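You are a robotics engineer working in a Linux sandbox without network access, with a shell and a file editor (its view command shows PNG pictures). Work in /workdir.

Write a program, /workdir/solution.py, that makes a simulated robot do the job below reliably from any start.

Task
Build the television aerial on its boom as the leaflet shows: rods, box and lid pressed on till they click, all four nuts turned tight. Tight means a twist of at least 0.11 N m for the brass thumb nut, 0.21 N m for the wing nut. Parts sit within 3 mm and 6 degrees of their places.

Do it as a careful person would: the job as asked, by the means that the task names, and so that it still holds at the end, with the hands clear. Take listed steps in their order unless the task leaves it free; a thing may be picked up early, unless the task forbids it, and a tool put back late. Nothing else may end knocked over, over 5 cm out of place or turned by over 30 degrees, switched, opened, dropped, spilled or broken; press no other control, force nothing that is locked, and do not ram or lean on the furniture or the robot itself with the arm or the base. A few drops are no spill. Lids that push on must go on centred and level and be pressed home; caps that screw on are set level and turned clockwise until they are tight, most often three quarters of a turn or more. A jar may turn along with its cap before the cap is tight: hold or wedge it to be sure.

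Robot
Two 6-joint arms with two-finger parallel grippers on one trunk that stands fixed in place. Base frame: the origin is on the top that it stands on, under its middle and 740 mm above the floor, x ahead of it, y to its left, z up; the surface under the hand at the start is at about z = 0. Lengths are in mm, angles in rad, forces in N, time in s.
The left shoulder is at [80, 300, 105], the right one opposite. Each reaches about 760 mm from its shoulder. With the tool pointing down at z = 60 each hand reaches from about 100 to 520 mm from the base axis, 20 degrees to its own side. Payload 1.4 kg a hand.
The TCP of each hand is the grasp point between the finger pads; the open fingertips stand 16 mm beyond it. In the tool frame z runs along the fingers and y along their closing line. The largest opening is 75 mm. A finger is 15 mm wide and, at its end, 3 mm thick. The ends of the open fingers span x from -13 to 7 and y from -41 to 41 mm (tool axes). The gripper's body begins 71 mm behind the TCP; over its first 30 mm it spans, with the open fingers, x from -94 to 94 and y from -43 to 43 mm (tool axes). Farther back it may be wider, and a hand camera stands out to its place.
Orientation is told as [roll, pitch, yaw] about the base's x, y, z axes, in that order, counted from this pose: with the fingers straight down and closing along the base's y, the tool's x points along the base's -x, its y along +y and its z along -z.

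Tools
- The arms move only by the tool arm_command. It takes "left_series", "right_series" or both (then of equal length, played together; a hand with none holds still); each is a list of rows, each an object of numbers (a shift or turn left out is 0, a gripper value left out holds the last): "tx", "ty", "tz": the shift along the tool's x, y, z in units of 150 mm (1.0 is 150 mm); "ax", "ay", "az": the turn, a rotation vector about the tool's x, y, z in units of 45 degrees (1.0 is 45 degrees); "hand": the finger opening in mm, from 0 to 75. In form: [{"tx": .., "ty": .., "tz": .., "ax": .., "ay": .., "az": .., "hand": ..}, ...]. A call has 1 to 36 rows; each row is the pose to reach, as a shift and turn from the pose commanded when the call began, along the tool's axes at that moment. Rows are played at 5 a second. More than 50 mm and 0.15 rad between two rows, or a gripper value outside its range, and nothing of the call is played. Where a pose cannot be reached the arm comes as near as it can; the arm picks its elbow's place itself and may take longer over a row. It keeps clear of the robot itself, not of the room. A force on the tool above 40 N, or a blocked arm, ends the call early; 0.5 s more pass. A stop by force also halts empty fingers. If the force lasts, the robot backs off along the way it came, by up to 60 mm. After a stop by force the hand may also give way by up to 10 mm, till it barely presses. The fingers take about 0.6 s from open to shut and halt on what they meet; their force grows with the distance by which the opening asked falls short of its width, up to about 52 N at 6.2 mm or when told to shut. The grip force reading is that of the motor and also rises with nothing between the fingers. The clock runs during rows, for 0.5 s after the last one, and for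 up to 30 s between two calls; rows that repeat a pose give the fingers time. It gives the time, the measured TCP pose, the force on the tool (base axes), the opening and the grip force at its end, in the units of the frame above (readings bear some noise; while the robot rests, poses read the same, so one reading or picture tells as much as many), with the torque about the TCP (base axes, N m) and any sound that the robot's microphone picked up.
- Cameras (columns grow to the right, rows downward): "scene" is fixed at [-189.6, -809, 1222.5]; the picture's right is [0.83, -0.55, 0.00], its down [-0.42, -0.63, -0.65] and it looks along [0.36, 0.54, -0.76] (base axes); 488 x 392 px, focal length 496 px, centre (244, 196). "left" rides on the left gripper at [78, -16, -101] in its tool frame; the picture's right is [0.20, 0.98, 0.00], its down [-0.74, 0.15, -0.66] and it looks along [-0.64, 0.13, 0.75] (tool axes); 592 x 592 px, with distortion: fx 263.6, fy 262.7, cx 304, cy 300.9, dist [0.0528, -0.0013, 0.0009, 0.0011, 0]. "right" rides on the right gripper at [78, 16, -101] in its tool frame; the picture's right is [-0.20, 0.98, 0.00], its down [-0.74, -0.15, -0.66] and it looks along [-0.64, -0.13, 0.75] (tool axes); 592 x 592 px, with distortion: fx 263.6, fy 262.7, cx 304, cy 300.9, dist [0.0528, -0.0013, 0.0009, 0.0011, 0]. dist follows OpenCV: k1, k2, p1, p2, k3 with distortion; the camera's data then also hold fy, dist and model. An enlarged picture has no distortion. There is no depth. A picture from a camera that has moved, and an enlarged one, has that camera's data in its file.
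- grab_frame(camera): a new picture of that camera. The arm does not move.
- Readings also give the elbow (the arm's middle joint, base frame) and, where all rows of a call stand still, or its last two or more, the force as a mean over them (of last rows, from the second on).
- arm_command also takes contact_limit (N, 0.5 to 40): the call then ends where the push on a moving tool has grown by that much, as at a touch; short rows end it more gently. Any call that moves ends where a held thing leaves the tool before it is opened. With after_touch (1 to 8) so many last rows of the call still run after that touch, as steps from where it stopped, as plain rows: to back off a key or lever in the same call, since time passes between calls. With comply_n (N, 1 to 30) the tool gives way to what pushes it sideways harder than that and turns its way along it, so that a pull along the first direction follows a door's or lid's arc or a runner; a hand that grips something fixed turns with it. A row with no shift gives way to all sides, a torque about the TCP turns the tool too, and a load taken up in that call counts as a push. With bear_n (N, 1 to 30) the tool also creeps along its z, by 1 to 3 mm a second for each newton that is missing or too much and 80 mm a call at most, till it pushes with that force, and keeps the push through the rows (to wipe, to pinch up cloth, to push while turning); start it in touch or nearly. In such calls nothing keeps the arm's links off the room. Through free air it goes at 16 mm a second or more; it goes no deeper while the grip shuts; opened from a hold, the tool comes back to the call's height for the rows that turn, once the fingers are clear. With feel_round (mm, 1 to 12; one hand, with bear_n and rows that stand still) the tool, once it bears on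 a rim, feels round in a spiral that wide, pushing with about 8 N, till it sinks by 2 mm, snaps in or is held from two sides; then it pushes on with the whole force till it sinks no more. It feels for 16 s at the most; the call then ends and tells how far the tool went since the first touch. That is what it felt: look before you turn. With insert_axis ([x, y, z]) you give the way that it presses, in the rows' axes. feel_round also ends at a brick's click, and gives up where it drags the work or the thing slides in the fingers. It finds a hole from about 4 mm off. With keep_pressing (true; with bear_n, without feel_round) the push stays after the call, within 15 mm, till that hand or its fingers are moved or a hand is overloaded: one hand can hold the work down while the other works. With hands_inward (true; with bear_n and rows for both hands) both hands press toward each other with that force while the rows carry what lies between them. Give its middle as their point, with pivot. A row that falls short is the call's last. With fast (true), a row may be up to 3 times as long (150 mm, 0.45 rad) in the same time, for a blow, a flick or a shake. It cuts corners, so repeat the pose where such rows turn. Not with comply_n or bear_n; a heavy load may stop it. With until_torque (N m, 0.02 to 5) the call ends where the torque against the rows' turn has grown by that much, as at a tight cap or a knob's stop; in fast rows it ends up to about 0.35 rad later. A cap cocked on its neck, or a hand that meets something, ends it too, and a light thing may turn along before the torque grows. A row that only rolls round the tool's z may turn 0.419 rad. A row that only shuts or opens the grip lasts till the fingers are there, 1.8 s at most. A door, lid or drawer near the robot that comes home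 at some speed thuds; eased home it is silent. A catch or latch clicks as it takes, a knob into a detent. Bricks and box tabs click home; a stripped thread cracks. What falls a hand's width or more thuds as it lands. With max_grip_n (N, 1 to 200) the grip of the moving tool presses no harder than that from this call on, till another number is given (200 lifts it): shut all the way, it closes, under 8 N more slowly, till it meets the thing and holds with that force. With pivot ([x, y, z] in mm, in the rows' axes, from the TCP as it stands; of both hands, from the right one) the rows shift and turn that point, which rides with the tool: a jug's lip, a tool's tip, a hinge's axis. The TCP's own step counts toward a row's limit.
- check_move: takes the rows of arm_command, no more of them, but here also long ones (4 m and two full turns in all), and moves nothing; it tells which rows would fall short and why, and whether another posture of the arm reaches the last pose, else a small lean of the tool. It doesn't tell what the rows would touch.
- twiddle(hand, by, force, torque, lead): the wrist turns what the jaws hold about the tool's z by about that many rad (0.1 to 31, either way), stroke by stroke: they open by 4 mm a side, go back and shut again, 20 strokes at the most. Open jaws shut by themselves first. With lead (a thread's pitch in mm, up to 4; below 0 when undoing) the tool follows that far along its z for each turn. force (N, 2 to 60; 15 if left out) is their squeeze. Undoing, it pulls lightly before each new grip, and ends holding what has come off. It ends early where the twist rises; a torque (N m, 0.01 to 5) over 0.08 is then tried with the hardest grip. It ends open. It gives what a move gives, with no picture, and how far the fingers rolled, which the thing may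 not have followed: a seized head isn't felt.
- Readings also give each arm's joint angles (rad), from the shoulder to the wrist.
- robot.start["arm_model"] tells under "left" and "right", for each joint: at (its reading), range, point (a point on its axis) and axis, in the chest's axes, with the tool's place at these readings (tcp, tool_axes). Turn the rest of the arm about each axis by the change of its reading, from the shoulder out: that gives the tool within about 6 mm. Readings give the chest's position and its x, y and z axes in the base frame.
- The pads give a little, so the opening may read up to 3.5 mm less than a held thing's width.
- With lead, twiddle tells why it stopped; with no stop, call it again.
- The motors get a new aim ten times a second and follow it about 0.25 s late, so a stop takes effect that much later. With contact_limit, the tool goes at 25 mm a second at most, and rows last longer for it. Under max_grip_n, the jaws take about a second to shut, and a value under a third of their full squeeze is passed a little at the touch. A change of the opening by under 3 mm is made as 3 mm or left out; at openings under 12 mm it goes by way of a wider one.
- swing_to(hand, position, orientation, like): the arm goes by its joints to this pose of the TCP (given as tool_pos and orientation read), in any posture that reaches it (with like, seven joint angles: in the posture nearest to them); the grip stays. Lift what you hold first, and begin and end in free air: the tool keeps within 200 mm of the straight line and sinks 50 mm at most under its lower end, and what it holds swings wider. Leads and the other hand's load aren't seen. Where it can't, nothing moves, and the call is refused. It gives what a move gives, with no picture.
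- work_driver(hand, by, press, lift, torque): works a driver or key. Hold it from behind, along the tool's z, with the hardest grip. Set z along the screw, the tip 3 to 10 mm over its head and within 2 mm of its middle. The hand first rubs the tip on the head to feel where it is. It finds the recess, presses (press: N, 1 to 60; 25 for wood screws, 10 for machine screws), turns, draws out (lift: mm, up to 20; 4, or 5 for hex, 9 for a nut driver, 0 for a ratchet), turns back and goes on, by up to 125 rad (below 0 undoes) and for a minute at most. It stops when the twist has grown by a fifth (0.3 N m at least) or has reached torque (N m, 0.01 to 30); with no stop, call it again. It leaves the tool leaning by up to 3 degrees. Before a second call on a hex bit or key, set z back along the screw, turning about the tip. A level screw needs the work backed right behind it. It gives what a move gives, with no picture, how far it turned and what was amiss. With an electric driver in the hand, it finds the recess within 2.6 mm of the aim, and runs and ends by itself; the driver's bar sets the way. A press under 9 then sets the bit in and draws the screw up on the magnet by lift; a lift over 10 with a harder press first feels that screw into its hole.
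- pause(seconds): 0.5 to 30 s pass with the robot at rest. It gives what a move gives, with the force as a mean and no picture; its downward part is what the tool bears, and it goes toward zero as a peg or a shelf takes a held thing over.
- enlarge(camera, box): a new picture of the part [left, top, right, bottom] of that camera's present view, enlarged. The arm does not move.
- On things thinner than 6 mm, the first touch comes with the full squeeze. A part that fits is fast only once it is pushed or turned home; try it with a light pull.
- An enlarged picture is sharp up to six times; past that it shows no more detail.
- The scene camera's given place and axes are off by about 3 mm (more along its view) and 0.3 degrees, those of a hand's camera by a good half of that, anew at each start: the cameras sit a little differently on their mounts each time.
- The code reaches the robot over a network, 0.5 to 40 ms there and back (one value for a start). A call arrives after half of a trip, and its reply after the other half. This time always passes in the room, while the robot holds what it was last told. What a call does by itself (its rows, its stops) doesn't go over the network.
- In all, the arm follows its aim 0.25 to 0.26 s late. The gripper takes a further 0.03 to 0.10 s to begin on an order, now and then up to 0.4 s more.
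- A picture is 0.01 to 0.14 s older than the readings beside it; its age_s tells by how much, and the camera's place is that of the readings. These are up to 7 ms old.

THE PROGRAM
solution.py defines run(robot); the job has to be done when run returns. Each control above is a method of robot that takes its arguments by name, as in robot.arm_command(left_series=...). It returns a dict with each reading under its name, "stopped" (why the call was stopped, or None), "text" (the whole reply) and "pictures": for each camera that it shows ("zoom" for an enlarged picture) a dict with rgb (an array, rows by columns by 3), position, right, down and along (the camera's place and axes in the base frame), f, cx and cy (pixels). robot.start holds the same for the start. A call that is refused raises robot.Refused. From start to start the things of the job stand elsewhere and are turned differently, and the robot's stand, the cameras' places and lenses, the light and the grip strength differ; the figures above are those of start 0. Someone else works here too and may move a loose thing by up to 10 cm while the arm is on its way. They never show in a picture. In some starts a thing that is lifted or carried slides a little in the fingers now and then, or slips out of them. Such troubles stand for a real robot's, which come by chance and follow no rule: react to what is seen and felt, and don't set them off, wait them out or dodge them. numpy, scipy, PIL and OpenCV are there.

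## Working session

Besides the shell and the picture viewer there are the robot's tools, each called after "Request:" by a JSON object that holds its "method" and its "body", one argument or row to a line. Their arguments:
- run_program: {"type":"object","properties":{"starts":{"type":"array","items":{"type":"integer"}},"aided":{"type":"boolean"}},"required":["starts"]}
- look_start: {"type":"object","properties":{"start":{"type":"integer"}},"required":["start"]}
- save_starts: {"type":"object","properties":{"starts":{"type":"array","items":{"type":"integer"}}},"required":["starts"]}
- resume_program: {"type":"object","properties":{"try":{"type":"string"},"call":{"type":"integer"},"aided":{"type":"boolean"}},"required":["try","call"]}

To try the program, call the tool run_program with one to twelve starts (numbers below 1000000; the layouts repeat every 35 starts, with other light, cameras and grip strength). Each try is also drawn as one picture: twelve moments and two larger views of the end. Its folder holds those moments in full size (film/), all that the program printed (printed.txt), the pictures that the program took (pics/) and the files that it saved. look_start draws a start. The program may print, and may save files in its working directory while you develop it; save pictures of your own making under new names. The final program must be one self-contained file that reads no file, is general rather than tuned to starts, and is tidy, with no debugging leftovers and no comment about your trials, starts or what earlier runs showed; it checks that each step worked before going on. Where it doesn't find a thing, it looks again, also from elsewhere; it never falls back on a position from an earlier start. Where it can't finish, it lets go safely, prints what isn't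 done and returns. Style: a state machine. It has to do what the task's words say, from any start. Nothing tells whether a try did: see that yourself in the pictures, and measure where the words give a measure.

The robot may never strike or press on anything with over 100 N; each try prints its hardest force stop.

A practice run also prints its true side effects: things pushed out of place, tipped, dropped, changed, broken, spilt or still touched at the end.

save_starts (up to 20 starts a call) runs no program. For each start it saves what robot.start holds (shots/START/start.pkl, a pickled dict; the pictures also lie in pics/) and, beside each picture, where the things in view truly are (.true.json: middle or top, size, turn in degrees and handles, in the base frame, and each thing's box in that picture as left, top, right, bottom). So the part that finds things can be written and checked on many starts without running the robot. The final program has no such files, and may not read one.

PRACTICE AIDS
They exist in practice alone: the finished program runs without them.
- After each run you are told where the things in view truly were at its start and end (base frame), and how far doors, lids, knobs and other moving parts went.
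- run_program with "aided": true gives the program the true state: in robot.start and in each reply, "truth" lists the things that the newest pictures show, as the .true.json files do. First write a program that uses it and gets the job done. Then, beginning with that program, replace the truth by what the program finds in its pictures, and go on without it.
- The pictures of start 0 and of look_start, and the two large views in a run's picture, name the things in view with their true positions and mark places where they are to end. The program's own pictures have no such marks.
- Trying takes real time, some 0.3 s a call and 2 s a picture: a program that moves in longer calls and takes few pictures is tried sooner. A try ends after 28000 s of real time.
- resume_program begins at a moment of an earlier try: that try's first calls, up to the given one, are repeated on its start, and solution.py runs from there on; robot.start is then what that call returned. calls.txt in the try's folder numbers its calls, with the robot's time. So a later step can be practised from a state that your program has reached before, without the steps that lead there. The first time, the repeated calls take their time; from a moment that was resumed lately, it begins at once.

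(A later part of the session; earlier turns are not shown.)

```bash
cd /workdir; cat src/h_cell.py
```

```text
# ---------------------------------------------------------------------------
# The work place: both arms, what is known of the room, and where to look from
# ---------------------------------------------------------------------------

SIGHT_LINE = unit([-0.2, 0.0, 1.0])          # tool axes: the middle of what the hand leaves free of its picture


class Cell:
    """One arm works at a time, while the other is parked."""

    def __init__(self, robot):
        self.robot = robot
        self.arms = [Arm(robot, "left"), Arm(robot, "right")]
        self.boom = self.leaflet = self.active = None
        self.parts, self.surveyed = [], False
        self.sought = None                    # the kind of part that is being searched for
        self.looks = []                       # what has been looked at, and from where
        self.failed_holds = []                # tool poses at which a part could not be taken
        self.misfits = []                     # each an arm and a grasp with which a part could not reach its seat
        self.shunned_places = []              # where no part is to be set down
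        self._maps = {}

    def loose(self):
        return [part for part in self.parts if not part.held and not part.mounted]

    def missing(self, kind):
        """Of how many parts of a kind it is not known where they are."""
        return kind.count - sum(part.kind is kind for part in self.parts)

    def doubtful(self):
        return [part for part in self.loose() if part.score < 0.6 or self.missing(part.kind) < 0]

    def forget(self, part):
        if part in self.parts:
            self.parts.remove(part)

    def mistrust(self, tools):
        """The cost of these tool poses for being near to ones that have not worked, or like them."""
        return sum(0.45 * (np.linalg.norm((tools - T)[:, :3] * (30, 30, 30, scale), axis=(1, 2)) < 20)
                   for T in self.failed_holds for scale in (1, 0.2))

    def lying_at(self, seat):
        """The loose parts that would be hard to get at once this seat is filled."""
        cover = Heights(solids_of(seat.kind.shape, seat.pose(self.boom)), 22)
        return [part for part in self.loose() if part.kind is not UNKNOWN
                and cover.above(part.core * (1, 1, 0) + circle((0, 0, 0), Z, part.kind.spread)).min() < 0]

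    def neighbours(self, part):
        """The loose parts that may keep the nearer hand from this one, the likeliest first."""
        base = min((arm.base for arm in self.arms), key=lambda base: norm(base - part.core))
        lane = part.core + np.outer((0, 60, 120, 180), unit(base - part.core))
        aside = {other: np.linalg.norm(lane - other.core, axis=1).min() for other in self.loose()}
        return sorted((other for other in aside if other.kind not in (part.kind, UNKNOWN) and aside[other] < 110),
                      key=aside.get)

    def obstacles(self, arm, without=None, maps=Heights):
        things = [(part.kind.shape, part.pose) for part in self.parts if part is not without and not part.held]
        key = (arm.side, maps, self.surveyed, self.boom.tobytes(), b"".join(T.tobytes() for _, T in things))
        if key not in self._maps:
            if len(self._maps) > 5:
                del self._maps[next(iter(self._maps))]
            solids = [points for shape, T in things for points in solids_of(shape, T)]
            if not self.surveyed:
                solids += [carry(self.boom, slab(*WORK_AREA, 42)), carry(self.boom, slab((-30, 30), (170, 300), 88))]
            self._maps[key] = Obstacles(arm, solids + furniture(self.boom, self.leaflet), maps)
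        return self._maps[key]

    def look_out(self, swing):
        """Find the boom roughly, before anything is known: raise each hand in turn and look over the table."""
        self.park()
        views, fits = [], []
        for arm in self.arms:
            arm.errors = ERROR_MEAN.copy()
            arm.anchor()
            arm.follow(joint_path(arm, [arm.q, np.r_[swing, LOOKOUT[1:]]], 36), free=True, hand=75)
            views.append(arm.look())
            places = [shift(x, y * arm.mirror, 0) for x in range(240, 400, 50) for y in range(-20, 500, 40)]
            fits.append(seek_boom(arm, views[-1], places))
            arm.follow(joint_path(arm, [arm.q, PARKED], 36), free=True)
        found = max(fits, key=lambda found: found.score)
        if found.score < 0.6:
            raise Trouble("the boom does not show")
        self.find_leaflet(found.pose[:2, 3], views)
        self.boom = shift(*found.pose[:2, 3], 0)

    def find_leaflet(self, boom, hand_views):
        """It stands behind the boom.  The scene camera is tried first, since its place is known better."""
        pictures = [reply["pictures"]["scene"] for reply in (self.robot.grab_frame(camera="scene"), self.robot.start)]
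        for view in [*map(View, pictures), *hand_views]:
            place, score = scan_table(LEAFLET, view, boom[0] + (160, 340), boom[1] + (-150, 150), 6)
            if score > 0.6:
                self.leaflet = place
                return
        raise Trouble("the leaflet does not show")

    def park(self):
        if self.active:
            self.travel(self.active, PARKED)
            self.active = None

    def travel(self, arm, goal, load=None, hand=None):
        """Take an arm through free air to a posture, with the points that it carries or with a new opening."""
        if self.active is not arm:
            self.park()
            self.active = arm
        if hand is not None and hand < arm.opening - 20:
            arm.grip(hand)
        for _ in range(3):
            arm.anchor()
            way = self.obstacles(arm).way_to(goal, max(arm.opening, hand or 0), load)
            stopped = arm.follow(way, free=True, hand=hand)
            if stopped:
                raise Trouble(f"the {arm.side} arm was stopped on its way: {stopped}")
            if arm.aim_known:
                return

    def viewpoints(self, arm, target, distance, rolls=(-1.6, -0.8, 0, 0.8, 1.6), leans=np.arange(-0.4, 1.0, 0.13),
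                   side_leans=(-0.6, -0.3, 0, 0.3, 0.6)):
        """Postures from which the camera sees the target, each with the slant of its line of sight."""
        heading = math.atan2(*(target - arm.base)[1::-1])
        R = np.array([tool_axes(heading, *angles) for angles in itertools.product(leans, rolls, side_leans)])
        rays = R @ SIGHT_LINE
        T = np.tile(np.eye(4), (len(R), 1, 1))
        T[:, :3, :3], T[:, :3, 3] = R, target - distance * rays - R @ arm.mount[:3, 3]
        q, margin = arm.solve(T)
        q, T, rays = q[margin > 0.05], T[margin > 0.05], rays[margin > 0.05]
        around = self.obstacles(arm)
        open_line = around.tight.above(target - np.arange(90, distance, 15)[:, None, None] * rays).min(0) > 0
        good = open_line & (around.far_clearance(q, T, 75) > 20)
        return q[good], np.arccos(-rays[good, 2])

    def face(self, target, distances):
        """Bring a camera to look at the target, from another side than before."""
        best, unlike = None, [place for seen, place in self.looks if norm(seen - target) < 60][-3:]
        for arm, distance in itertools.product(self.arms, distances):
            q, slant = self.viewpoints(arm, target, distance)
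            if len(q):
                cost = slant + 0.08 * np.abs(q - arm.q).sum(1) + 0.15 * (arm is not self.active) + distance / 500
                rays = arm.pose_at(q)[:, :3, :3] @ SIGHT_LINE
                for place in unlike:
                    cost += np.maximum(0, 0.6 - np.linalg.norm(rays - unit(target - place), axis=1)) * 3
                if best is None or cost.min() < best[0]:
                    best = cost.min(), arm, q[np.argmin(cost)]
        if best is None:
            raise NoWay("no camera can be brought to look there")
        _, arm, goal = best
        self.looks.append((target, carry(arm.pose_at(goal), arm.mount[:3, 3])))
        self.travel(arm, goal, hand=75)
        return arm

    def confirm_boom(self):
        """Its holes repeat along it, so look at an end from closer by, and try places all along its line."""
        for y in (240, -240, 160):
            arm = self.face(carry(self.boom, (0, y, 25)), (320, 370))
            found = seek_boom(arm, arm.look(), [self.boom @ shift(0, along, 0) for along in range(-160, 161, 40)])
            if found.score > 0.6:
                way = gap(self.boom, found.pose)[:2]
                self.boom = shift(*way / (1 if abs(way[1]) > 35 else 2), 0) @ self.boom
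                return
        raise Trouble("the boom is not where it seemed to be")

    def calibrate(self):
        """Look at the boom from postures that differ as much as they can, until the errors are known."""
        calibration = Calibration(self.arms, self.boom)
        for arm in self.arms:
            choices = np.vstack([self.viewpoints(arm, carry(self.boom, (0, y, 25)), distance, (-1.7, -0.8, 0, 0.8, 1.7),
                                                 np.arange(-0.3, 0.7, 0.15), (-0.4, 0, 0.4))[0]
                                 for y in (-230, -80, 80, 230) for distance in (215, 260)])
            choices = choices[np.linspace(0, len(choices) - 1, 150).astype(int)]
            found, mounted = 0, False
            for _ in range(20):
                gains = []
                for q in choices:
                    A, noise = calibration.slopes(arm, q)
                    seen = np.linalg.inv(trust(0.3, (0.05, 0.4, 0.05)))
                    spread = A @ calibration.covariance @ A.T
                    gains.append(np.linalg.slogdet(np.eye(6) + spread @ np.linalg.inv(noise + seen))[1])
                goal, choices = choices[np.argmax(gains)], np.delete(choices, np.argmax(gains), 0)
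                try:
                    self.travel(arm, goal)
                except NoWay:
                    continue
                mounted = mounted or mount_camera(arm)
                found += calibration.sight(arm, arm.look())
                self.boom = calibration.boom
                if found >= 8:
                    break
            else:
                raise Trouble(f"the {arm.side} camera does not find the boom")

    def tiles(self):
        """Middles of the squares in which the table is searched."""
        (near, far), (right, left) = WORK_AREA
        tiles = []
        for k, y in enumerate(np.linspace(left - 100, right + 100, 6)):
            for x in np.linspace(near + 110, far - 110, 4)[::(-1) ** k]:
                middle = carry(self.boom, (x, y, 0))
                behind, beside, _ = carry(inv(self.leaflet), middle)
                if behind < 0 or abs(beside) > 160:
                    tiles.append(middle)
        return tiles

    def scan(self, place, distances=(300, 360, 430), half=130):
        """Look at a square of the table, if a camera can be brought there."""
        middle = place * (1, 1, 0)
        try:
            arm = self.face(middle, distances)
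        except NoWay:
            return
        self.notice(arm, arm.look(middle + slab((-half, half), (-half, half), 0), 1.0))

    def look_again(self, part):
        """Find out anew what a thing is, from close by."""
        if part in self.parts:
            part.score = part.detail = 0.0
            self.scan(part.core, (200, 250, 320, 400), 85)

    def blockers(self, arm, without=None):
        """What may hide a thing from this arm's camera."""
        things = [(part.kind.shape, part.pose) for part in self.parts
                  if part is not without and part.kind is not UNKNOWN and (part.held or part.mounted)]
        return [(gripper(round(arm.opening)), arm.pose), (BOOM, self.boom), (STEP, self.boom)] + things

    def assembly(self, without=None):
        """The boom with the parts that are on it, as one shape; and the nuts, whose turn is not known so well."""
        parts = [part for part in self.parts if part.mounted and part is not without]
        nuts = [part for part in parts if part.kind in (WING_NUT, THUMB_NUT)]
        items = [displaced(item, (inv(self.boom) @ part.pose)[:3, 3]) for part in parts if part not in nuts
                 for item in part.kind.shape.items]
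        return Shape(*BOOM.items, *items), nuts

    def hidden_pixels(self, arm, view):
        """The pixels that show the robot, the leaflet or the wall."""
        lumps = [np.r_[circle((0, 0, 0), Z, 52), circle((-20, 0, 110), Z, 52)],
                 np.r_[circle((-20, 0, 110), Z, 35), circle((-150, 0, 400), Z, 45)]]
        for each in self.arms:
            x, y, _ = each.base
            places = np.r_[[each.base], each.chain(each.q)[1][1:4]]
            lumps += [slab((x - 42, x + 42), (y - 105, y + 105), 3)]
            lumps += [np.vstack([circle(a + (b - a) * t, axis, 48, 8) for axis in (X, Y, Z)])
                      for a, b in zip(places, places[1:]) for t in np.linspace(0, 1, 7)]
        lumps = [points for points in lumps if carry(inv(view.pose), points)[:, 2].min() > 20]
        lumps += solids_of(gripper(round(arm.opening)), arm.pose)
        lumps += solids_of(LEAFLET, self.leaflet) + [carry(self.leaflet, slab((0, 190), (-215, 215), 0))]
        wall = view.over_table(lambda P: carry(inv(self.boom), P)[..., 0]) > WALL - 5
        return cv2.dilate(view.cover(lumps), disc(view.f[0] / 55)) | wall

    def on_table(self, place, spare):
        """Whether a place lies in the work area, or no farther than this beyond its ends and clear of the neighbour."""
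        (near, far), (right, left) = WORK_AREA
        x, y, _ = carry(inv(self.boom), place)
        beside_kit = y < NEIGHBOUR[1][1] + 12 and NEIGHBOUR[0][0] - 25 < x < NEIGHBOUR[0][1] + 25
        return near - 40 < x < far + min(spare, 0) and right - spare < y < left + spare and not beside_kit

    def floor(self, place):
        """The height of what a part lies on at this place: the table or the dipole's step."""
        return 6.0 if STEP.distance(carry(inv(self.boom), [(*place[:2], 3)]))[0] < 2 else 0.0

    def notice(self, arm, view, without=None):
        """Bring what is known of the loose parts up to date with a view."""
        hidden = self.hidden_pixels(arm, view)
        room = cv2.distanceTransform(np.pad(1 - hidden, 1), cv2.DIST_L2, 3)[1:-1, 1:-1]
        blockers = self.blockers(arm)

        def detail_at(point, clear_mm):
            C = carry(inv(view.pose), point)
            u, v = np.clip(np.rint(view.pixels(C)), 0, view.size - 1).astype(int)
            detail, steep = view.f[0] / max(C[2], 1), view.pose[2, 3] - point[2] > 0.4 * norm(C)
            return detail if steep and C[2] > 40 and detail > 0.85 and room[v, u] > clear_mm * detail else 0.0

        for part in [part for part in self.loose() if part is not without]:
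            detail = detail_at(part.core, 14)
            if detail and part.kind is UNKNOWN:
                self.parts.remove(part)
            elif detail > 0.5 * part.detail:
                found = fit_lying(part.kind, part.pose, view, blockers, self.floor(part.core), 3.5, askew=0.55)
                if found.score < 0.55 and found.seen > 50 or part.score < 0.6 and detail > part.detail:
                    self.parts.remove(part)
                elif found.seen > 50 and detail > 0.8 * part.detail:
                    part.pose, part.detail = found.pose, detail
        fixed = solids_of(BOOM, self.boom) + [s for p in self.parts if p.held or p.mounted
                                              for s in solids_of(p.kind.shape, p.pose)]
        fixed, wooden = (cv2.dilate(view.cover(solids), disc(view.f[0] / 100))
                         for solids in (fixed, solids_of(STEP, self.boom)))
        for spot in find_spots(view, hidden | fixed, wooden):
            known = view.cover([s for part in self.parts for s in solids_of(part.kind.shape, part.pose)])
            detail = detail_at(spot.place, 12)
            if (not detail or not self.on_table(spot.place, 95) or spot.thickness > 70
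                    or cv2.dilate(known, disc(4 * detail))[spot.middle[1], spot.middle[0]]):
                continue
            kinds = {kind: 1.0 if self.missing(kind) > 0 else 0.88 for kind in KINDS if kind.colour == spot.colour
                     and sum(part.kind is kind and (part.held or part.mounted) for part in self.parts) < kind.count}
            best = recognise(view, spot, kinds, blockers, self.floor(spot.place))
            if self.sought in kinds and not (best and best.score > 0.5) and spot.thickness > 10 and detail > 1.2:
                best = recognise_any_way(view, spot, self.sought, blockers, self.floor(spot.place))
            if best and best.score > 0.5:
                self.admit(best, detail)
            elif self.on_table(spot.place, -25) and not self.floor(spot.place) and spot.thickness > 11:
                self.admit(Part(UNKNOWN, shift(*spot.place[:2], 0)), detail)

    def admit(self, part, detail):
        """Add a part that has been found, in place of older entries that cannot be true as well."""
        part.detail = detail
        if part.kind is not UNKNOWN:
            for other in self.loose():
                if part.kind.shape.distance(carry(inv(part.pose), other.core)[None])[0] < 5:
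                    self.parts.remove(other)
        self.parts.append(part)
```

```bash
cd /workdir; cat src/c_vision.py; cat dev/env.py; ls runs | tail -30
```

```text
# ---------------------------------------------------------------------------
# Pictures, and fitting a shape's edges to them
# ---------------------------------------------------------------------------

class View:
    """One picture, with its lens and the pose of its camera in the base frame."""
    height_doubt = 1.3                       # mm, of the camera's place

    def __init__(self, picture):
        self.rgb = np.asarray(picture["rgb"], np.uint8)
        self.size = np.array(self.rgb.shape[1::-1])
        self.f = np.array([picture["f"], picture.get("fy", picture["f"])])
        self.centre = np.array([picture["cx"], picture["cy"]]) - 0.5
        self.dist = np.array(picture.get("dist", np.zeros(5)), float)
        axes = np.array([picture["right"], picture["down"], picture["along"]]).T
        self.pose = pose(picture["position"], Rotation.from_matrix(axes).as_matrix())
        smooth = np.log(cv2.GaussianBlur(self.rgb.astype(np.float32), (0, 0), 0.9) + 14)
        self.colour = cv2.transform(smooth, np.float32([[.3, .5, .2], [1, -1, 0], [.5, .5, -1]]))

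    def pixels(self, C):
        """Pixels of points given in the camera's frame."""
        k1, k2, p1, p2, _ = self.dist
        depth = np.maximum(C[..., 2], 1.0)
        x, y = C[..., 0] / depth, C[..., 1] / depth
        r2 = np.minimum(x * x + y * y, 6.0)
        k = 1 + r2 * (k1 + k2 * r2)
        return np.stack([x * k + 2 * p1 * x * y + p2 * (r2 + 2 * x * x),
                         y * k + 2 * p2 * x * y + p1 * (r2 + 2 * y * y)], -1) * self.f + self.centre

    def project(self, P):
        return self.pixels(carry(inv(self.pose), P))

    def rays(self, uv):
        """Directions in the base frame of the given pixels."""
        uv = np.asarray(uv, float)
        C = np.concatenate([(uv - self.centre) / self.f, np.ones(uv.shape[:-1] + (1,))], -1)
        for _ in range(8):
            C[..., :2] += 0.85 * (uv - self.pixels(C)) / self.f
        return C @ self.pose[:3, :3].T

    def inside(self, uv, border=0):
        return np.all((uv >= border) & (uv <= self.size - 1 - border), axis=-1)

    @functools.lru_cache(8)
    def padded_field(self, shrink):
        return np.pad(self.edge_field(shrink), ((32, 33), (32, 33), (0, 0)))

    @functools.lru_cache(2)
    def edge_field(self, shrink):
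        """Cosine and sine of twice the gradient's angle, faded out where there is no clear edge."""
        small = cv2.resize(self.colour, None, fx=shrink, fy=shrink, interpolation=cv2.INTER_AREA)
        gx, gy = cv2.Sobel(small, cv2.CV_32F, 1, 0) / 8, cv2.Sobel(small, cv2.CV_32F, 0, 1) / 8
        xx, xy, yy = (gx * gx).sum(2), (gx * gy).sum(2), (gy * gy).sum(2)
        return cv2.GaussianBlur(np.dstack([xx - yy, 2 * xy]) / (xx + yy + 0.03 ** 2)[..., None], (0, 0), 0.8)

    def sharpness(self):
        return np.linalg.norm(np.hypot(cv2.Sobel(self.colour, -1, 1, 0), cv2.Sobel(self.colour, -1, 0, 1)), axis=2) / 8

    def ground(self, uv, z):
        """Where the lines of sight of these pixels come down to a height."""
        rays = self.rays(uv)
        return self.pose[:3, 3] + rays * ((z - self.pose[2, 3]) / np.minimum(rays[..., 2:], -0.05))

    def over_table(self, function):
        """For each pixel, a smooth function of the place that it shows just above the table."""
        grid = (np.stack(np.meshgrid(np.arange(32), np.arange(32)), -1) + 0.5) * self.size / 32
        return cv2.resize(function(self.ground(grid, 9)).astype(np.float32), self.size.tolist())

    def cover(self, solids):
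        """Which pixels show any of these convex solids."""
        mask = np.zeros(self.size[::-1], np.uint8)
        for points in solids:
            C = carry(inv(self.pose), points)
            if len(C) <= 8:
                C = np.linspace(C[:, None], C[None], 12).reshape(-1, 3)
            C = C[C[:, 2] > np.maximum(0.4 * np.hypot(C[:, 0], C[:, 1]), 15)]
            if len(C):
                cv2.fillConvexPoly(mask, cv2.convexHull(np.rint(self.pixels(C) * 4).astype(np.int32)), 1, shift=2)
        return mask

    def read(self, uv, image=None):
        uv = np.ascontiguousarray(uv, np.float32)
        flat = cv2.remap(self.colour if image is None else image, uv.reshape(len(uv), -1, 2), None,
                         cv2.INTER_LINEAR, borderMode=cv2.BORDER_REPLICATE)
        return flat.reshape(uv.shape[:-1] + (-1,))


@dataclass
class Outline:
    """Points on the visible edges of a shape, with their directions, in the shape's frame."""
    points: np.ndarray
    ways: np.ndarray
    tones: np.ndarray
    inward: np.ndarray


def outline(shape, T, view, blockers=(), count=300):
    """Sample the edges that the view shows of the shape at pose T, save those behind blockers."""
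    eye = carry(inv(T), view.pose[:3, 3])
    a, b, n1, n2 = (shape.edges[:, i:i + 3] for i in (0, 3, 6, 9))
    front1, front2 = (np.einsum("ij,ij->i", n, eye - a) / np.linalg.norm(eye - a, axis=1) for n in (n1, n2))
    rim = (front1 > 0) != (front2 > 0)
    shown = np.flatnonzero(rim | ((np.minimum(front1, front2) > 0.05) & (shape.edges[:, 12] > 0)))
    to_camera = inv(view.pose) @ T
    a, b = a[shown], b[shown]
    span = np.linalg.norm(np.cross(b - a, (a + b) / 2 - eye), axis=1) / np.linalg.norm((a + b) / 2 - eye, axis=1)
    span *= shape.edges[shown, 13]
    ends = np.cumsum(span + 1e-9)
    at = (np.arange(8 * count) + 0.5) * ends[-1] / (8 * count)
    k = np.searchsorted(ends, at)
    P = b[k] + (a[k] - b[k]) * ((ends[k] - at) / (span[k] + 1e-9))[:, None]
    C = carry(to_camera, P)
    keep = np.flatnonzero((C[:, 2] > 25) & view.inside(view.pixels(C), 5))
    if len(keep):
        weight = np.cumsum(1 / C[keep, 2])
        keep = keep[np.unique(np.searchsorted(weight, (np.arange(count) + 0.5) * weight[-1] / count))]
        keep = keep[~shape.hides(P[keep], eye)]
    for other, place in blockers:
        M = inv(place) @ T
        keep = keep[~other.hides(carry(M, P[keep]), carry(M, eye), 0.5)]
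    k = k[keep]
    ways = (b - a)[k] / np.linalg.norm((b - a)[k], axis=1, keepdims=True)
    return Outline(P[keep], ways, shape.tones[shown[k]], -(n1 + n2)[shown[k]] * rim[shown[k], None])


def trace(line, T, view):
    """Pixels and unit normals of an outline at pose T, and the pixels to a millimetre."""
    M = inv(view.pose) @ T
    C = carry(M, line.points)
    uv = view.pixels(C)
    way = view.pixels(C + 0.2 * line.ways @ M[:3, :3].T) - uv
    way /= np.linalg.norm(way, axis=1, keepdims=True) + 1e-12
    return uv, np.c_[-way[:, 1], way[:, 0]], view.f[0] / C[:, 2]


def contrast(view, uv, normal, reach):
    """Offsets along each normal, and the strength of the edge at each of them."""
    offsets = np.arange(-reach - 1, reach + 2.0)
    spots = uv[:, None] + offsets[None, :, None] * normal[:, None]
    side = 1.5 * np.c_[normal[:, 1], -normal[:, 0]][:, None]
    profile = (view.read(spots - side) + view.read(spots) + view.read(spots + side)) / 3
    return offsets[1:-1], np.linalg.norm(profile[:, 2:] - profile[:, :-2], axis=2) / 2


def edge_offsets(view, uv, normal, spread):
    """Offset (px) of the likeliest edge near each point, and how clear that edge is (0 to 1)."""
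    offsets, strength = contrast(view, uv, normal, int(min(3 * spread.max() + 2, 60)))
    mid = strength[:, 1:-1]
    clear = mid ** 2 / (mid ** 2 + 0.03 ** 2) * ((mid >= strength[:, :-2]) & (mid > strength[:, 2:]))
    best = np.argmax(clear * mid ** 0.4 * np.exp(-0.5 * (offsets[1:-1] / spread[:, None]) ** 2), axis=1)
    i = np.arange(len(uv))
    low, top, high = strength[i, best], strength[i, best + 1], strength[i, best + 2]
    fine = np.clip(0.5 * (high - low) / np.maximum(2 * top - low - high, 1e-6), -0.5, 0.5)
    return offsets[best + 1] + fine, clear[i, best]


def slopes(line, T, view, normal):
    """How far each outline point moves along its normal (px) for a nudge of the pose."""
    arm = line.points @ T[:3, :3].T
    C = carry(inv(view.pose), arm + T[:3, 3])
    uv = view.pixels(C)
    g = np.stack([np.einsum("ij,ij->i", view.pixels(C + 0.1 * e) - uv, normal) for e in view.pose[:3, :3]], 1) / 0.1
    return np.c_[g, np.cross(arm, g)]


@dataclass
class Fit:
    pose: np.ndarray
    score: float            # share of the outline that lies on clear edges
    seen: int               # number of outline points
    info: np.ndarray        # information matrix of a nudge, from the pictures alone


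def trust(shift_mm, turn_deg, axes=np.eye(3)):
    """Information matrix of a nudge with these standard deviations along the given axes."""
    sigma = np.r_[np.broadcast_to(shift_mm, 3), np.broadcast_to(turn_deg, 3) * DEG]
    both = np.kron(np.eye(2), axes)
    return both @ np.diag(sigma ** -2.0) @ both.T


def fit(shape, start, views, prior, blockers=(), spreads=(1.5, 1.0, 0.6, 0.35, 0.2, 0.2), expected=None, count=300):
    """Move the shape from its start pose until its edges lie on those of the views.

    The spreads (mm) tell how far an edge is sought in each round; the prior ties the result to the
    expected pose.  Blur makes a shape look a little fatter or thinner, so that is fitted too."""
    T, expected = start, start if expected is None else expected
    result = Fit(T, 0.0, 0, np.zeros((6, 6)))
    for i, spread in enumerate(spreads):
        if i % 2 == 0:
            lines = [(view, outline(shape, T, view, blockers, count)) for view in views]
        rows = []
        for view, line in lines:
            if len(line.points) > 3:
                uv, normal, scale = trace(line, T, view)
                width = np.hypot(spread * scale, 0.7)
                offset, clear = edge_offsets(view, uv, normal, width)
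                sigma = np.hypot(0.06 * scale, 0.25) * math.sqrt(count / 25)
                J = slopes(line, T, view, normal)
                swell = np.sign(np.einsum("ij,ij->i", J[:, :3] @ T[:3, :3], line.inward)) * np.hypot(0.08 * scale, 0.3)
                rows.append(np.c_[J, swell, offset, clear, width, sigma])
        if not rows:
            break
        rows = np.vstack(rows)
        J, (offset, clear, width, sigma) = rows[:, :7], rows[:, 7:].T
        d, pull = np.zeros(7), np.r_[prior @ gap(T, expected), 0]
        for tight in (2.0, 1.3, 1.0, 0.8):
            good = clear / (1 + ((offset - J @ d) / (tight * width)) ** 2) ** 2
            info = (J.T * (good / sigma ** 2)) @ J + np.diag(np.eye(7)[6])
            d = np.linalg.solve(info + np.pad(prior, (0, 1)), J.T @ (good * offset / sigma ** 2) + pull)
        T, info = nudge(T, d[:6]), info[:6, :6] - np.outer(info[:6, 6], info[:6, 6]) / info[6, 6]
        result = Fit(T, float(np.mean(clear * (np.abs(offset - J @ d) < 1.2 * width))), len(rows), info)
    return result


def match(line, poses, view, spread):
    """For each pose, the share of the outline that lies on edges, give or take spread (mm)."""
    M = inv(view.pose) @ np.array(poses)
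    C = np.einsum("kij,nj->kni", M[:, :3, :3], line.points) + M[:, None, :3, 3]
    uv = view.pixels(C)
    way = view.pixels(C + 0.2 * np.einsum("kij,nj->kni", M[:, :3, :3], line.ways)) - uv
    way /= np.linalg.norm(way, axis=2, keepdims=True) + 1e-12
    shrink = min(1.0, 1.5 * np.median(C[..., 2]) / (spread * view.f[0]))
    across = view.read((uv + 0.5) * shrink - 0.5, view.edge_field(shrink))
    return np.mean((way[..., 1] ** 2 - way[..., 0] ** 2) * across[..., 0]
                   - 2 * way[..., 0] * way[..., 1] * across[..., 1], 1)


def sweep(line, T, view, reach, grain):
    """Shift an outline across the view, by up to reach mm in steps of about grain mm, to where it matches best.

    Returns the score, and the pose with its pixel before and after the shift."""
    uv, normal, scales = trace(line, T, view)
    scale, inside = np.median(scales), view.inside(uv)
    shrink = min(1.0, 1.25 ** -round(math.log(grain * scale, 1.25)))
    n = min(int(reach * scale * shrink) + 1, 30)
    windows = np.lib.stride_tricks.sliding_window_view(view.padded_field(shrink), (2 * n + 1, 2 * n + 1), (0, 1))
    u, v = np.rint((uv[inside] + 0.5) * shrink - 0.5).astype(int).T + 32 - n
    turns = np.c_[normal[:, 0] ** 2 - normal[:, 1] ** 2, 2 * normal[:, 0] * normal[:, 1]][inside].astype(np.float32)
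    dy, dx = np.mgrid[-n:n + 1, -n:n + 1]
    score = np.tensordot(turns, windows[v, u], 2) / len(uv) * (1 - 0.1 * (dx ** 2 + dy ** 2) / n ** 2)
    best, middle = np.argmax(score), uv.mean(0)
    return score.flat[best], (T, middle, middle + np.array([dx.flat[best], dy.flat[best]]) / shrink)


def swung(view, T, was, now):
    """The pose, swung about the camera so that what showed at one pixel shows at another."""
    eye, (was, now) = view.pose[:3, 3], view.rays([was, now])
    return pose(eye, rot(cross(unit(was), unit(now)))) @ pose(-eye) @ T


def slide(shape, starts, view, reach, blockers=(), count=160, keep=3):
    """The poses at which the shape matches best, when shifted across the view by up to reach mm from each start."""
    lines = [(outline(shape, T, view, blockers, count), T) for T in starts]
    found = [sweep(line, T, view, reach, reach / 24) for line, T in lines if len(line.points) >= 10]
    return [swung(view, *shifted) for _, shifted in sorted(found, key=lambda item: -item[0])[:keep]]


def seek(shape, expected, view, covariance, blockers=(), count=400):
    """Fit a shape whose pose is known within this covariance, from the likeliest of many starts."""
    line = outline(shape, expected, view, blockers, 200)
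    if len(line.points) < 10:
        return Fit(expected, 0.0, 0, np.zeros((6, 6)))
    middle = carry(expected, line.points.mean(0))
    to_middle, ray = lever(middle - expected[:3, 3]), unit(middle - view.pose[:3, 3])
    there = to_middle @ covariance @ to_middle.T
    across = np.eye(3) - np.outer(ray, ray)
    reach = 1.7 * math.sqrt(np.linalg.eigvalsh(across @ there[:3, :3] @ across)[-1])
    spin, step = 1.5 * math.sqrt(ray @ there[3:, 3:] @ ray), 1.5 / line.points.std(0).max()
    turned = [pose(middle) @ turn(ray, k * step) @ pose(-middle) @ expected
              for k in range(-int(spin / step), int(spin / step) + 1)]
    starts = [expected] + slide(shape, turned, view, max(reach, 1.5), blockers)
    first = min(max(reach / 3, 1.0), 4.0)
    fits = [fit(shape, T, [view], np.linalg.inv(covariance), blockers, np.geomspace(first, 0.25, 8), expected, count)
            for T in starts]
    return max(fits, key=lambda found: found.score)


import sys,pickle,glob,time,json,os
sys.path.insert(0,'/workdir/dev')
for _f in sorted(glob.glob('/workdir/src/[a-y]_*.py')): exec(compile(open(_f).read(),_f,'exec'))
from vw import sheet
np.set_printoptions(precision=2,suppress=True,linewidth=160)
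def draw(view,items,blockers=(),k=1,count=500,crop=None):
    im=cv2.resize(view.rgb,None,fx=k,fy=k,interpolation=cv2.INTER_CUBIC) if k!=1 else view.rgb.copy()
    cols=[(0,255,0),(255,0,255),(0,255,255),(255,0,0),(0,0,255)]
    for j,(shape,T) in enumerate(items):
        line=outline(shape,T,view,blockers,count)
        if len(line.points)==0: continue
        for u in (trace(line,T,view)[0]+.5)*k-.5: cv2.circle(im,(int(u[0]*16),int(u[1]*16)),14,cols[j%5],-1,cv2.LINE_AA,4)
    return im
def rectify(view,T,xs,ys,z,res):
    x,y=np.meshgrid(np.arange(*xs,res),np.arange(*ys,res))
    uv=view.project(carry(T,np.stack([x,y,x*0+z],-1)))
    return cv2.remap(view.rgb,uv.astype(np.float32),None,cv2.INTER_CUBIC)
def unpack(d):
    v=View.__new__(View);v.__dict__.update(d)
    w=View(dict(rgb=d['rgb'],f=1,cx=0,cy=0,right=X,down=Y,along=Z,position=Z));v.colour=w.colour;return v
def lastrun(k=-1): return sorted(glob.glob('/workdir/runs/*'))[k]
def survey(r):
    l=pickle.load(open(f'/workdir/runs/{r}/log.pkl','rb'));l['v']=[unpack(v[4]) for v in l['views']];return l
SURVEYS=['014_start1','015_start5','016_start0','016_start3','016_start8','016_start14']
NAMES={'short aerial rod':ROD,'long reflector rod':REFLECTOR,'mast clamp block':BLOCK,'mast clamp strap':STRAP,'wing nut':WING_NUT,'brass thumb nut':THUMB_NUT,'junction box base':BASE,'folded dipole':DIPOLE,'matching board':BOARD,'junction box lid':LID}
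def drawfit(view,shape,T,blockers=(),size=390,count=250,pad=8):
    line=outline(shape,T,view,blockers,count);uv,n,sc=trace(line,T,view);w=np.hypot(.3*sc,.7);off,cl=edge_offsets(view,uv,n,w)
    lo,hi=uv.min(0)-pad,uv.max(0)+pad;c=(lo+hi)/2;k=size/(hi-lo).max()
    M=np.array([[k,0,size/2-k*c[0]],[0,k,size/2-k*c[1]]]);im=cv2.warpAffine(view.rgb,M,(size,size),flags=cv2.INTER_CUBIC)
    for u,g in zip(uv*k+M[:,2],cl*(np.abs(off)<1.2*w)): cv2.circle(im,(int(u[0]*16),int(u[1]*16)),18,(0,255,0) if g>.5 else (255,0,0),-1,cv2.LINE_AA,4)
    return im
def gather(kind,S=None,runs=None,border=90,thr=.45):
    obs=[];S=S or kind.shape
    for r in runs or SURVEYS:
        l=survey(r)
        for t in l['truth'].values():
            if NAMES.get(t['name']) is not kind: continue
            c=np.array(t['centre'])+[l['boom'][0,3]-330,0,0]
            for (side,q,P,m,_),v in zip(l['views'],l['v']):
                if not v.inside(v.project(c[None]),border).all() or gripper(75).hides(carry(inv(P),c[None]),carry(inv(P),v.pose[:3,3]),15)[0]: continue
                rest=kind.rests[1] if t['tilt']>45 else kind.rests[0];best=None
                for y in (0,90,180,-90):
                    T=shift(c[0],c[1],0)@turn(Z,(t['yaw']+y)*DEG)@rest
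                    for T0 in slide(S,[T],v,12):
                        T0=kind.dropped(T0,v,0)
                        f=fit(S,T0,[v],trust((8,8,1.2),(.5,.5,10)),(),np.geomspace(2.5,.3,6),count=200)
                        if best is None or f.score>best.score: best=f;E=T0
                if best and best.score>thr: obs.append(dict(views=[v],T=best.pose,E=E,prior=trust((8,8,1.2),(.5,.5,10)),score=best.score))
    return obs
def offline(ck):
    exec(open('/workdir/dev/dbg.py').read().split('def listing')[0].replace('def print','def _p'),globals())
    class R: start={};Refused=Exception
    return restore(R(),glob.glob('/workdir/runs/'+ck+'*')[0],Hands)[0]
def tilt(T): return round(math.degrees(math.acos(np.clip(T[2,2],-1,1))))

@functools.lru_cache(None)
def _pics(run):
    d=glob.glob('/workdir/runs/%s'%run if os.path.isdir('/workdir/runs/'+run) else '/workdir/runs/%s*'%run)[0]
    calls=[int(l.split()[0]) for l in open(d+'/calls.txt') if 'enlarge' in l or 'grab_frame' in l]
    files=sorted(glob.glob(d+'/pics/*.png'),key=lambda f:int(os.path.basename(f).split('_')[0]))
    return dict(zip(calls[::-1],files[::-1]))
def pic(run,n):
    f=_pics(run).get(n)
    if not f: return None
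    d=json.load(open(f[:-3]+'json'));d['rgb']=cv2.imread(f)[...,::-1];return View(d)
def ckbefore(run,n):
    fs=sorted(glob.glob('/workdir/runs/%s/ck*'%run));f=[x for x in fs if int(os.path.basename(x)[2:6])<=n] or fs[:1]
    return f[-1][len('/workdir/runs/'):]
def calview(cell,run,n,side=None):
    """picture of call n with the calibrated pose; sets the arm's state"""
    v=pic(run,n);f=_pics(run)[n];name=os.path.basename(f).split('_')[1][:-4]
    if side is None: side=name if name!='zoom' else None
    arms=[a for a in cell.arms if side in(None,a.side)]
    if len(arms)>1 and cell.active: arms=[cell.active]
    arm=arms[0];st=cell.robot.start;keep=arm.errors;arm.errors=np.zeros(13)
    q0=np.array(st[arm.side+'_joint angles'])[[0,1,3,4,5,6]];given=inv(arm.chain(q0)[0])@View(st['pictures'][arm.side]).pose
    q=arm.solve(v.pose@inv(given))[0];arm.errors=keep;arm.q=q;arm.pose=arm.pose_at(q);v.pose=arm.pose@arm.mount
    return v,arm
054_start32
054_start33
054_start34
056_start132
057_start132
058_start140
058_start143
058_start146
058_start149
058_start151
058_start153
058_start155
058_start158
058_start162
058_start163
058_start167
058_start171
060_start22
061_start176
061_start177
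061_start179
061_start180
061_start182
061_start183
061_start185
061_start187
061_start189
061_start191
061_start194
061_start197
```

```bash
cd /workdir; cat runs/061_start189/printed.txt; sed -n '450,625p' runs/061_start189/calls.txt | cut -c1-140
```

```text
pick: the fingers did not shut on the wing nut
pick: the fingers did not shut on the wing nut
Not done: wing nut, box base, dipole, board, thumb nut, thumb nut, lid, reflector, rod, rod, rod, rod, rod, rod, rod, rod
450 874.6 s arm_command
451 874.6 s enlarge
452 876.6 s swing_to
453 883.0 s arm_command
454 884.5 s arm_command
455 885.2 s swing_to
456 891.6 s arm_command
457 891.6 s grab_frame
458 893.5 s swing_to
459 895.2 s arm_command
460 895.2 s grab_frame
461 897.7 s swing_to
462 901.7 s arm_command
463 901.7 s grab_frame
464 905.0 s swing_to
465 907.3 s arm_command
466 907.3 s grab_frame
467 911.3 s arm_command
468 912.0 s swing_to
469 916.2 s arm_command
470 916.2 s grab_frame
471 918.1 s swing_to
472 922.3 s arm_command
473 922.3 s grab_frame
474 926.1 s arm_command
475 926.8 s swing_to
476 930.8 s arm_command
477 930.8 s grab_frame
478 933.9 s swing_to
479 936.1 s arm_command
480 936.1 s grab_frame
481 938.2 s swing_to
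482 941.6 s arm_command
483 941.6 s enlarge
484 945.3 s arm_command
485 946.0 s swing_to
486 951.0 s arm_command
487 951.0 s grab_frame
488 952.9 s swing_to
489 955.3 s arm_command
490 955.3 s grab_frame
491 957.1 s swing_to
492 962.4 s arm_command
493 962.4 s grab_frame
494 964.9 s swing_to
495 966.4 s arm_command
496 966.5 s grab_frame
497 970.9 s arm_command
498 971.7 s swing_to
499 977.0 s arm_command
500 977.0 s grab_frame
501 978.6 s arm_command
502 978.6 s enlarge
503 980.5 s arm_command
504 981.2 s arm_command
505 981.9 s arm_command
506 982.6 s arm_command
507 983.4 s arm_command
508 984.1 s arm_command
509 984.8 s arm_command
510 985.5 s arm_command
511 986.2 s arm_command
512 987.0 s arm_command
513 987.7 s arm_command
514 988.4 s arm_command
515 991.3 s arm_command
516 992.9 s arm_command
517 994.4 s arm_command
518 995.3 s swing_to
519 1000.5 s arm_command
520 1000.5 s grab_frame
521 1005.2 s arm_command
522 1005.9 s swing_to
523 1008.9 s arm_command
524 1008.9 s grab_frame
525 1013.7 s swing_to
526 1017.0 s arm_command
527 1017.1 s enlarge
528 1022.2 s arm_command
529 1022.9 s swing_to
530 1026.3 s arm_command
531 1026.3 s grab_frame
532 1029.1 s swing_to
533 1031.4 s arm_command
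534 1031.4 s enlarge
535 1036.6 s arm_command
536 1037.3 s swing_to
537 1039.5 s arm_command
538 1039.5 s grab_frame
539 1040.7 s swing_to
540 1044.9 s arm_command
541 1044.9 s grab_frame
542 1047.4 s swing_to
543 1049.7 s arm_command
544 1049.7 s grab_frame
545 1054.5 s arm_command
546 1055.2 s swing_to
547 1057.4 s arm_command
548 1057.4 s grab_frame
549 1060.0 s swing_to
550 1062.6 s arm_command
551 1062.6 s enlarge
552 1067.5 s arm_command
553 1068.2 s swing_to
554 1071.7 s arm_command
555 1071.7 s grab_frame
556 1073.8 s swing_to
557 1075.9 s arm_command
558 1075.9 s enlarge
559 1080.2 s arm_command
560 1080.9 s swing_to
561 1083.5 s arm_command
562 1083.5 s grab_frame
563 1085.2 s swing_to
564 1089.4 s arm_command
565 1089.4 s grab_frame
566 1091.9 s swing_to
567 1094.2 s arm_command
568 1094.3 s grab_frame
569 1098.5 s arm_command
570 1099.2 s swing_to
571 1104.2 s arm_command
572 1104.2 s grab_frame
573 1107.0 s swing_to
574 1110.8 s arm_command
575 1110.8 s grab_frame
576 1113.8 s swing_to
577 1117.1 s arm_command
578 1117.1 s enlarge
579 1121.7 s arm_command
580 1122.5 s swing_to
581 1127.0 s arm_command
582 1127.0 s grab_frame
583 1128.9 s swing_to
584 1131.0 s arm_command
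585 1131.0 s enlarge
586 1135.5 s arm_command
587 1136.2 s swing_to
588 1138.6 s arm_command
589 1138.6 s grab_frame
590 1141.1 s swing_to
591 1143.8 s arm_command
592 1143.8 s grab_frame
593 1146.3 s swing_to
594 1148.5 s arm_command
595 1148.5 s grab_frame
596 1153.5 s arm_command
597 1154.2 s swing_to
598 1159.2 s arm_command
599 1159.2 s grab_frame
600 1161.0 s swing_to
601 1164.3 s arm_command
602 1164.3 s grab_frame
603 1168.8 s arm_command
604 1169.5 s swing_to
605 1171.9 s arm_command
606 1171.9 s grab_frame
607 1173.6 s arm_command
608 1173.7 s enlarge
609 1175.5 s arm_command
610 1176.2 s arm_command
611 1176.9 s arm_command
612 1177.7 s arm_command
613 1178.4 s arm_command
614 1179.1 s arm_command
615 1182.2 s arm_command
616 1183.8 s arm_command
617 1185.3 s arm_command
618 1187.0 s arm_command
619 1187.8 s swing_to
620 1193.0 s arm_command
621 1193.0 s grab_frame
622 1194.7 s swing_to
623 1199.1 s arm_command
624 1199.1 s grab_frame
625 1201.6 s swing_to
```

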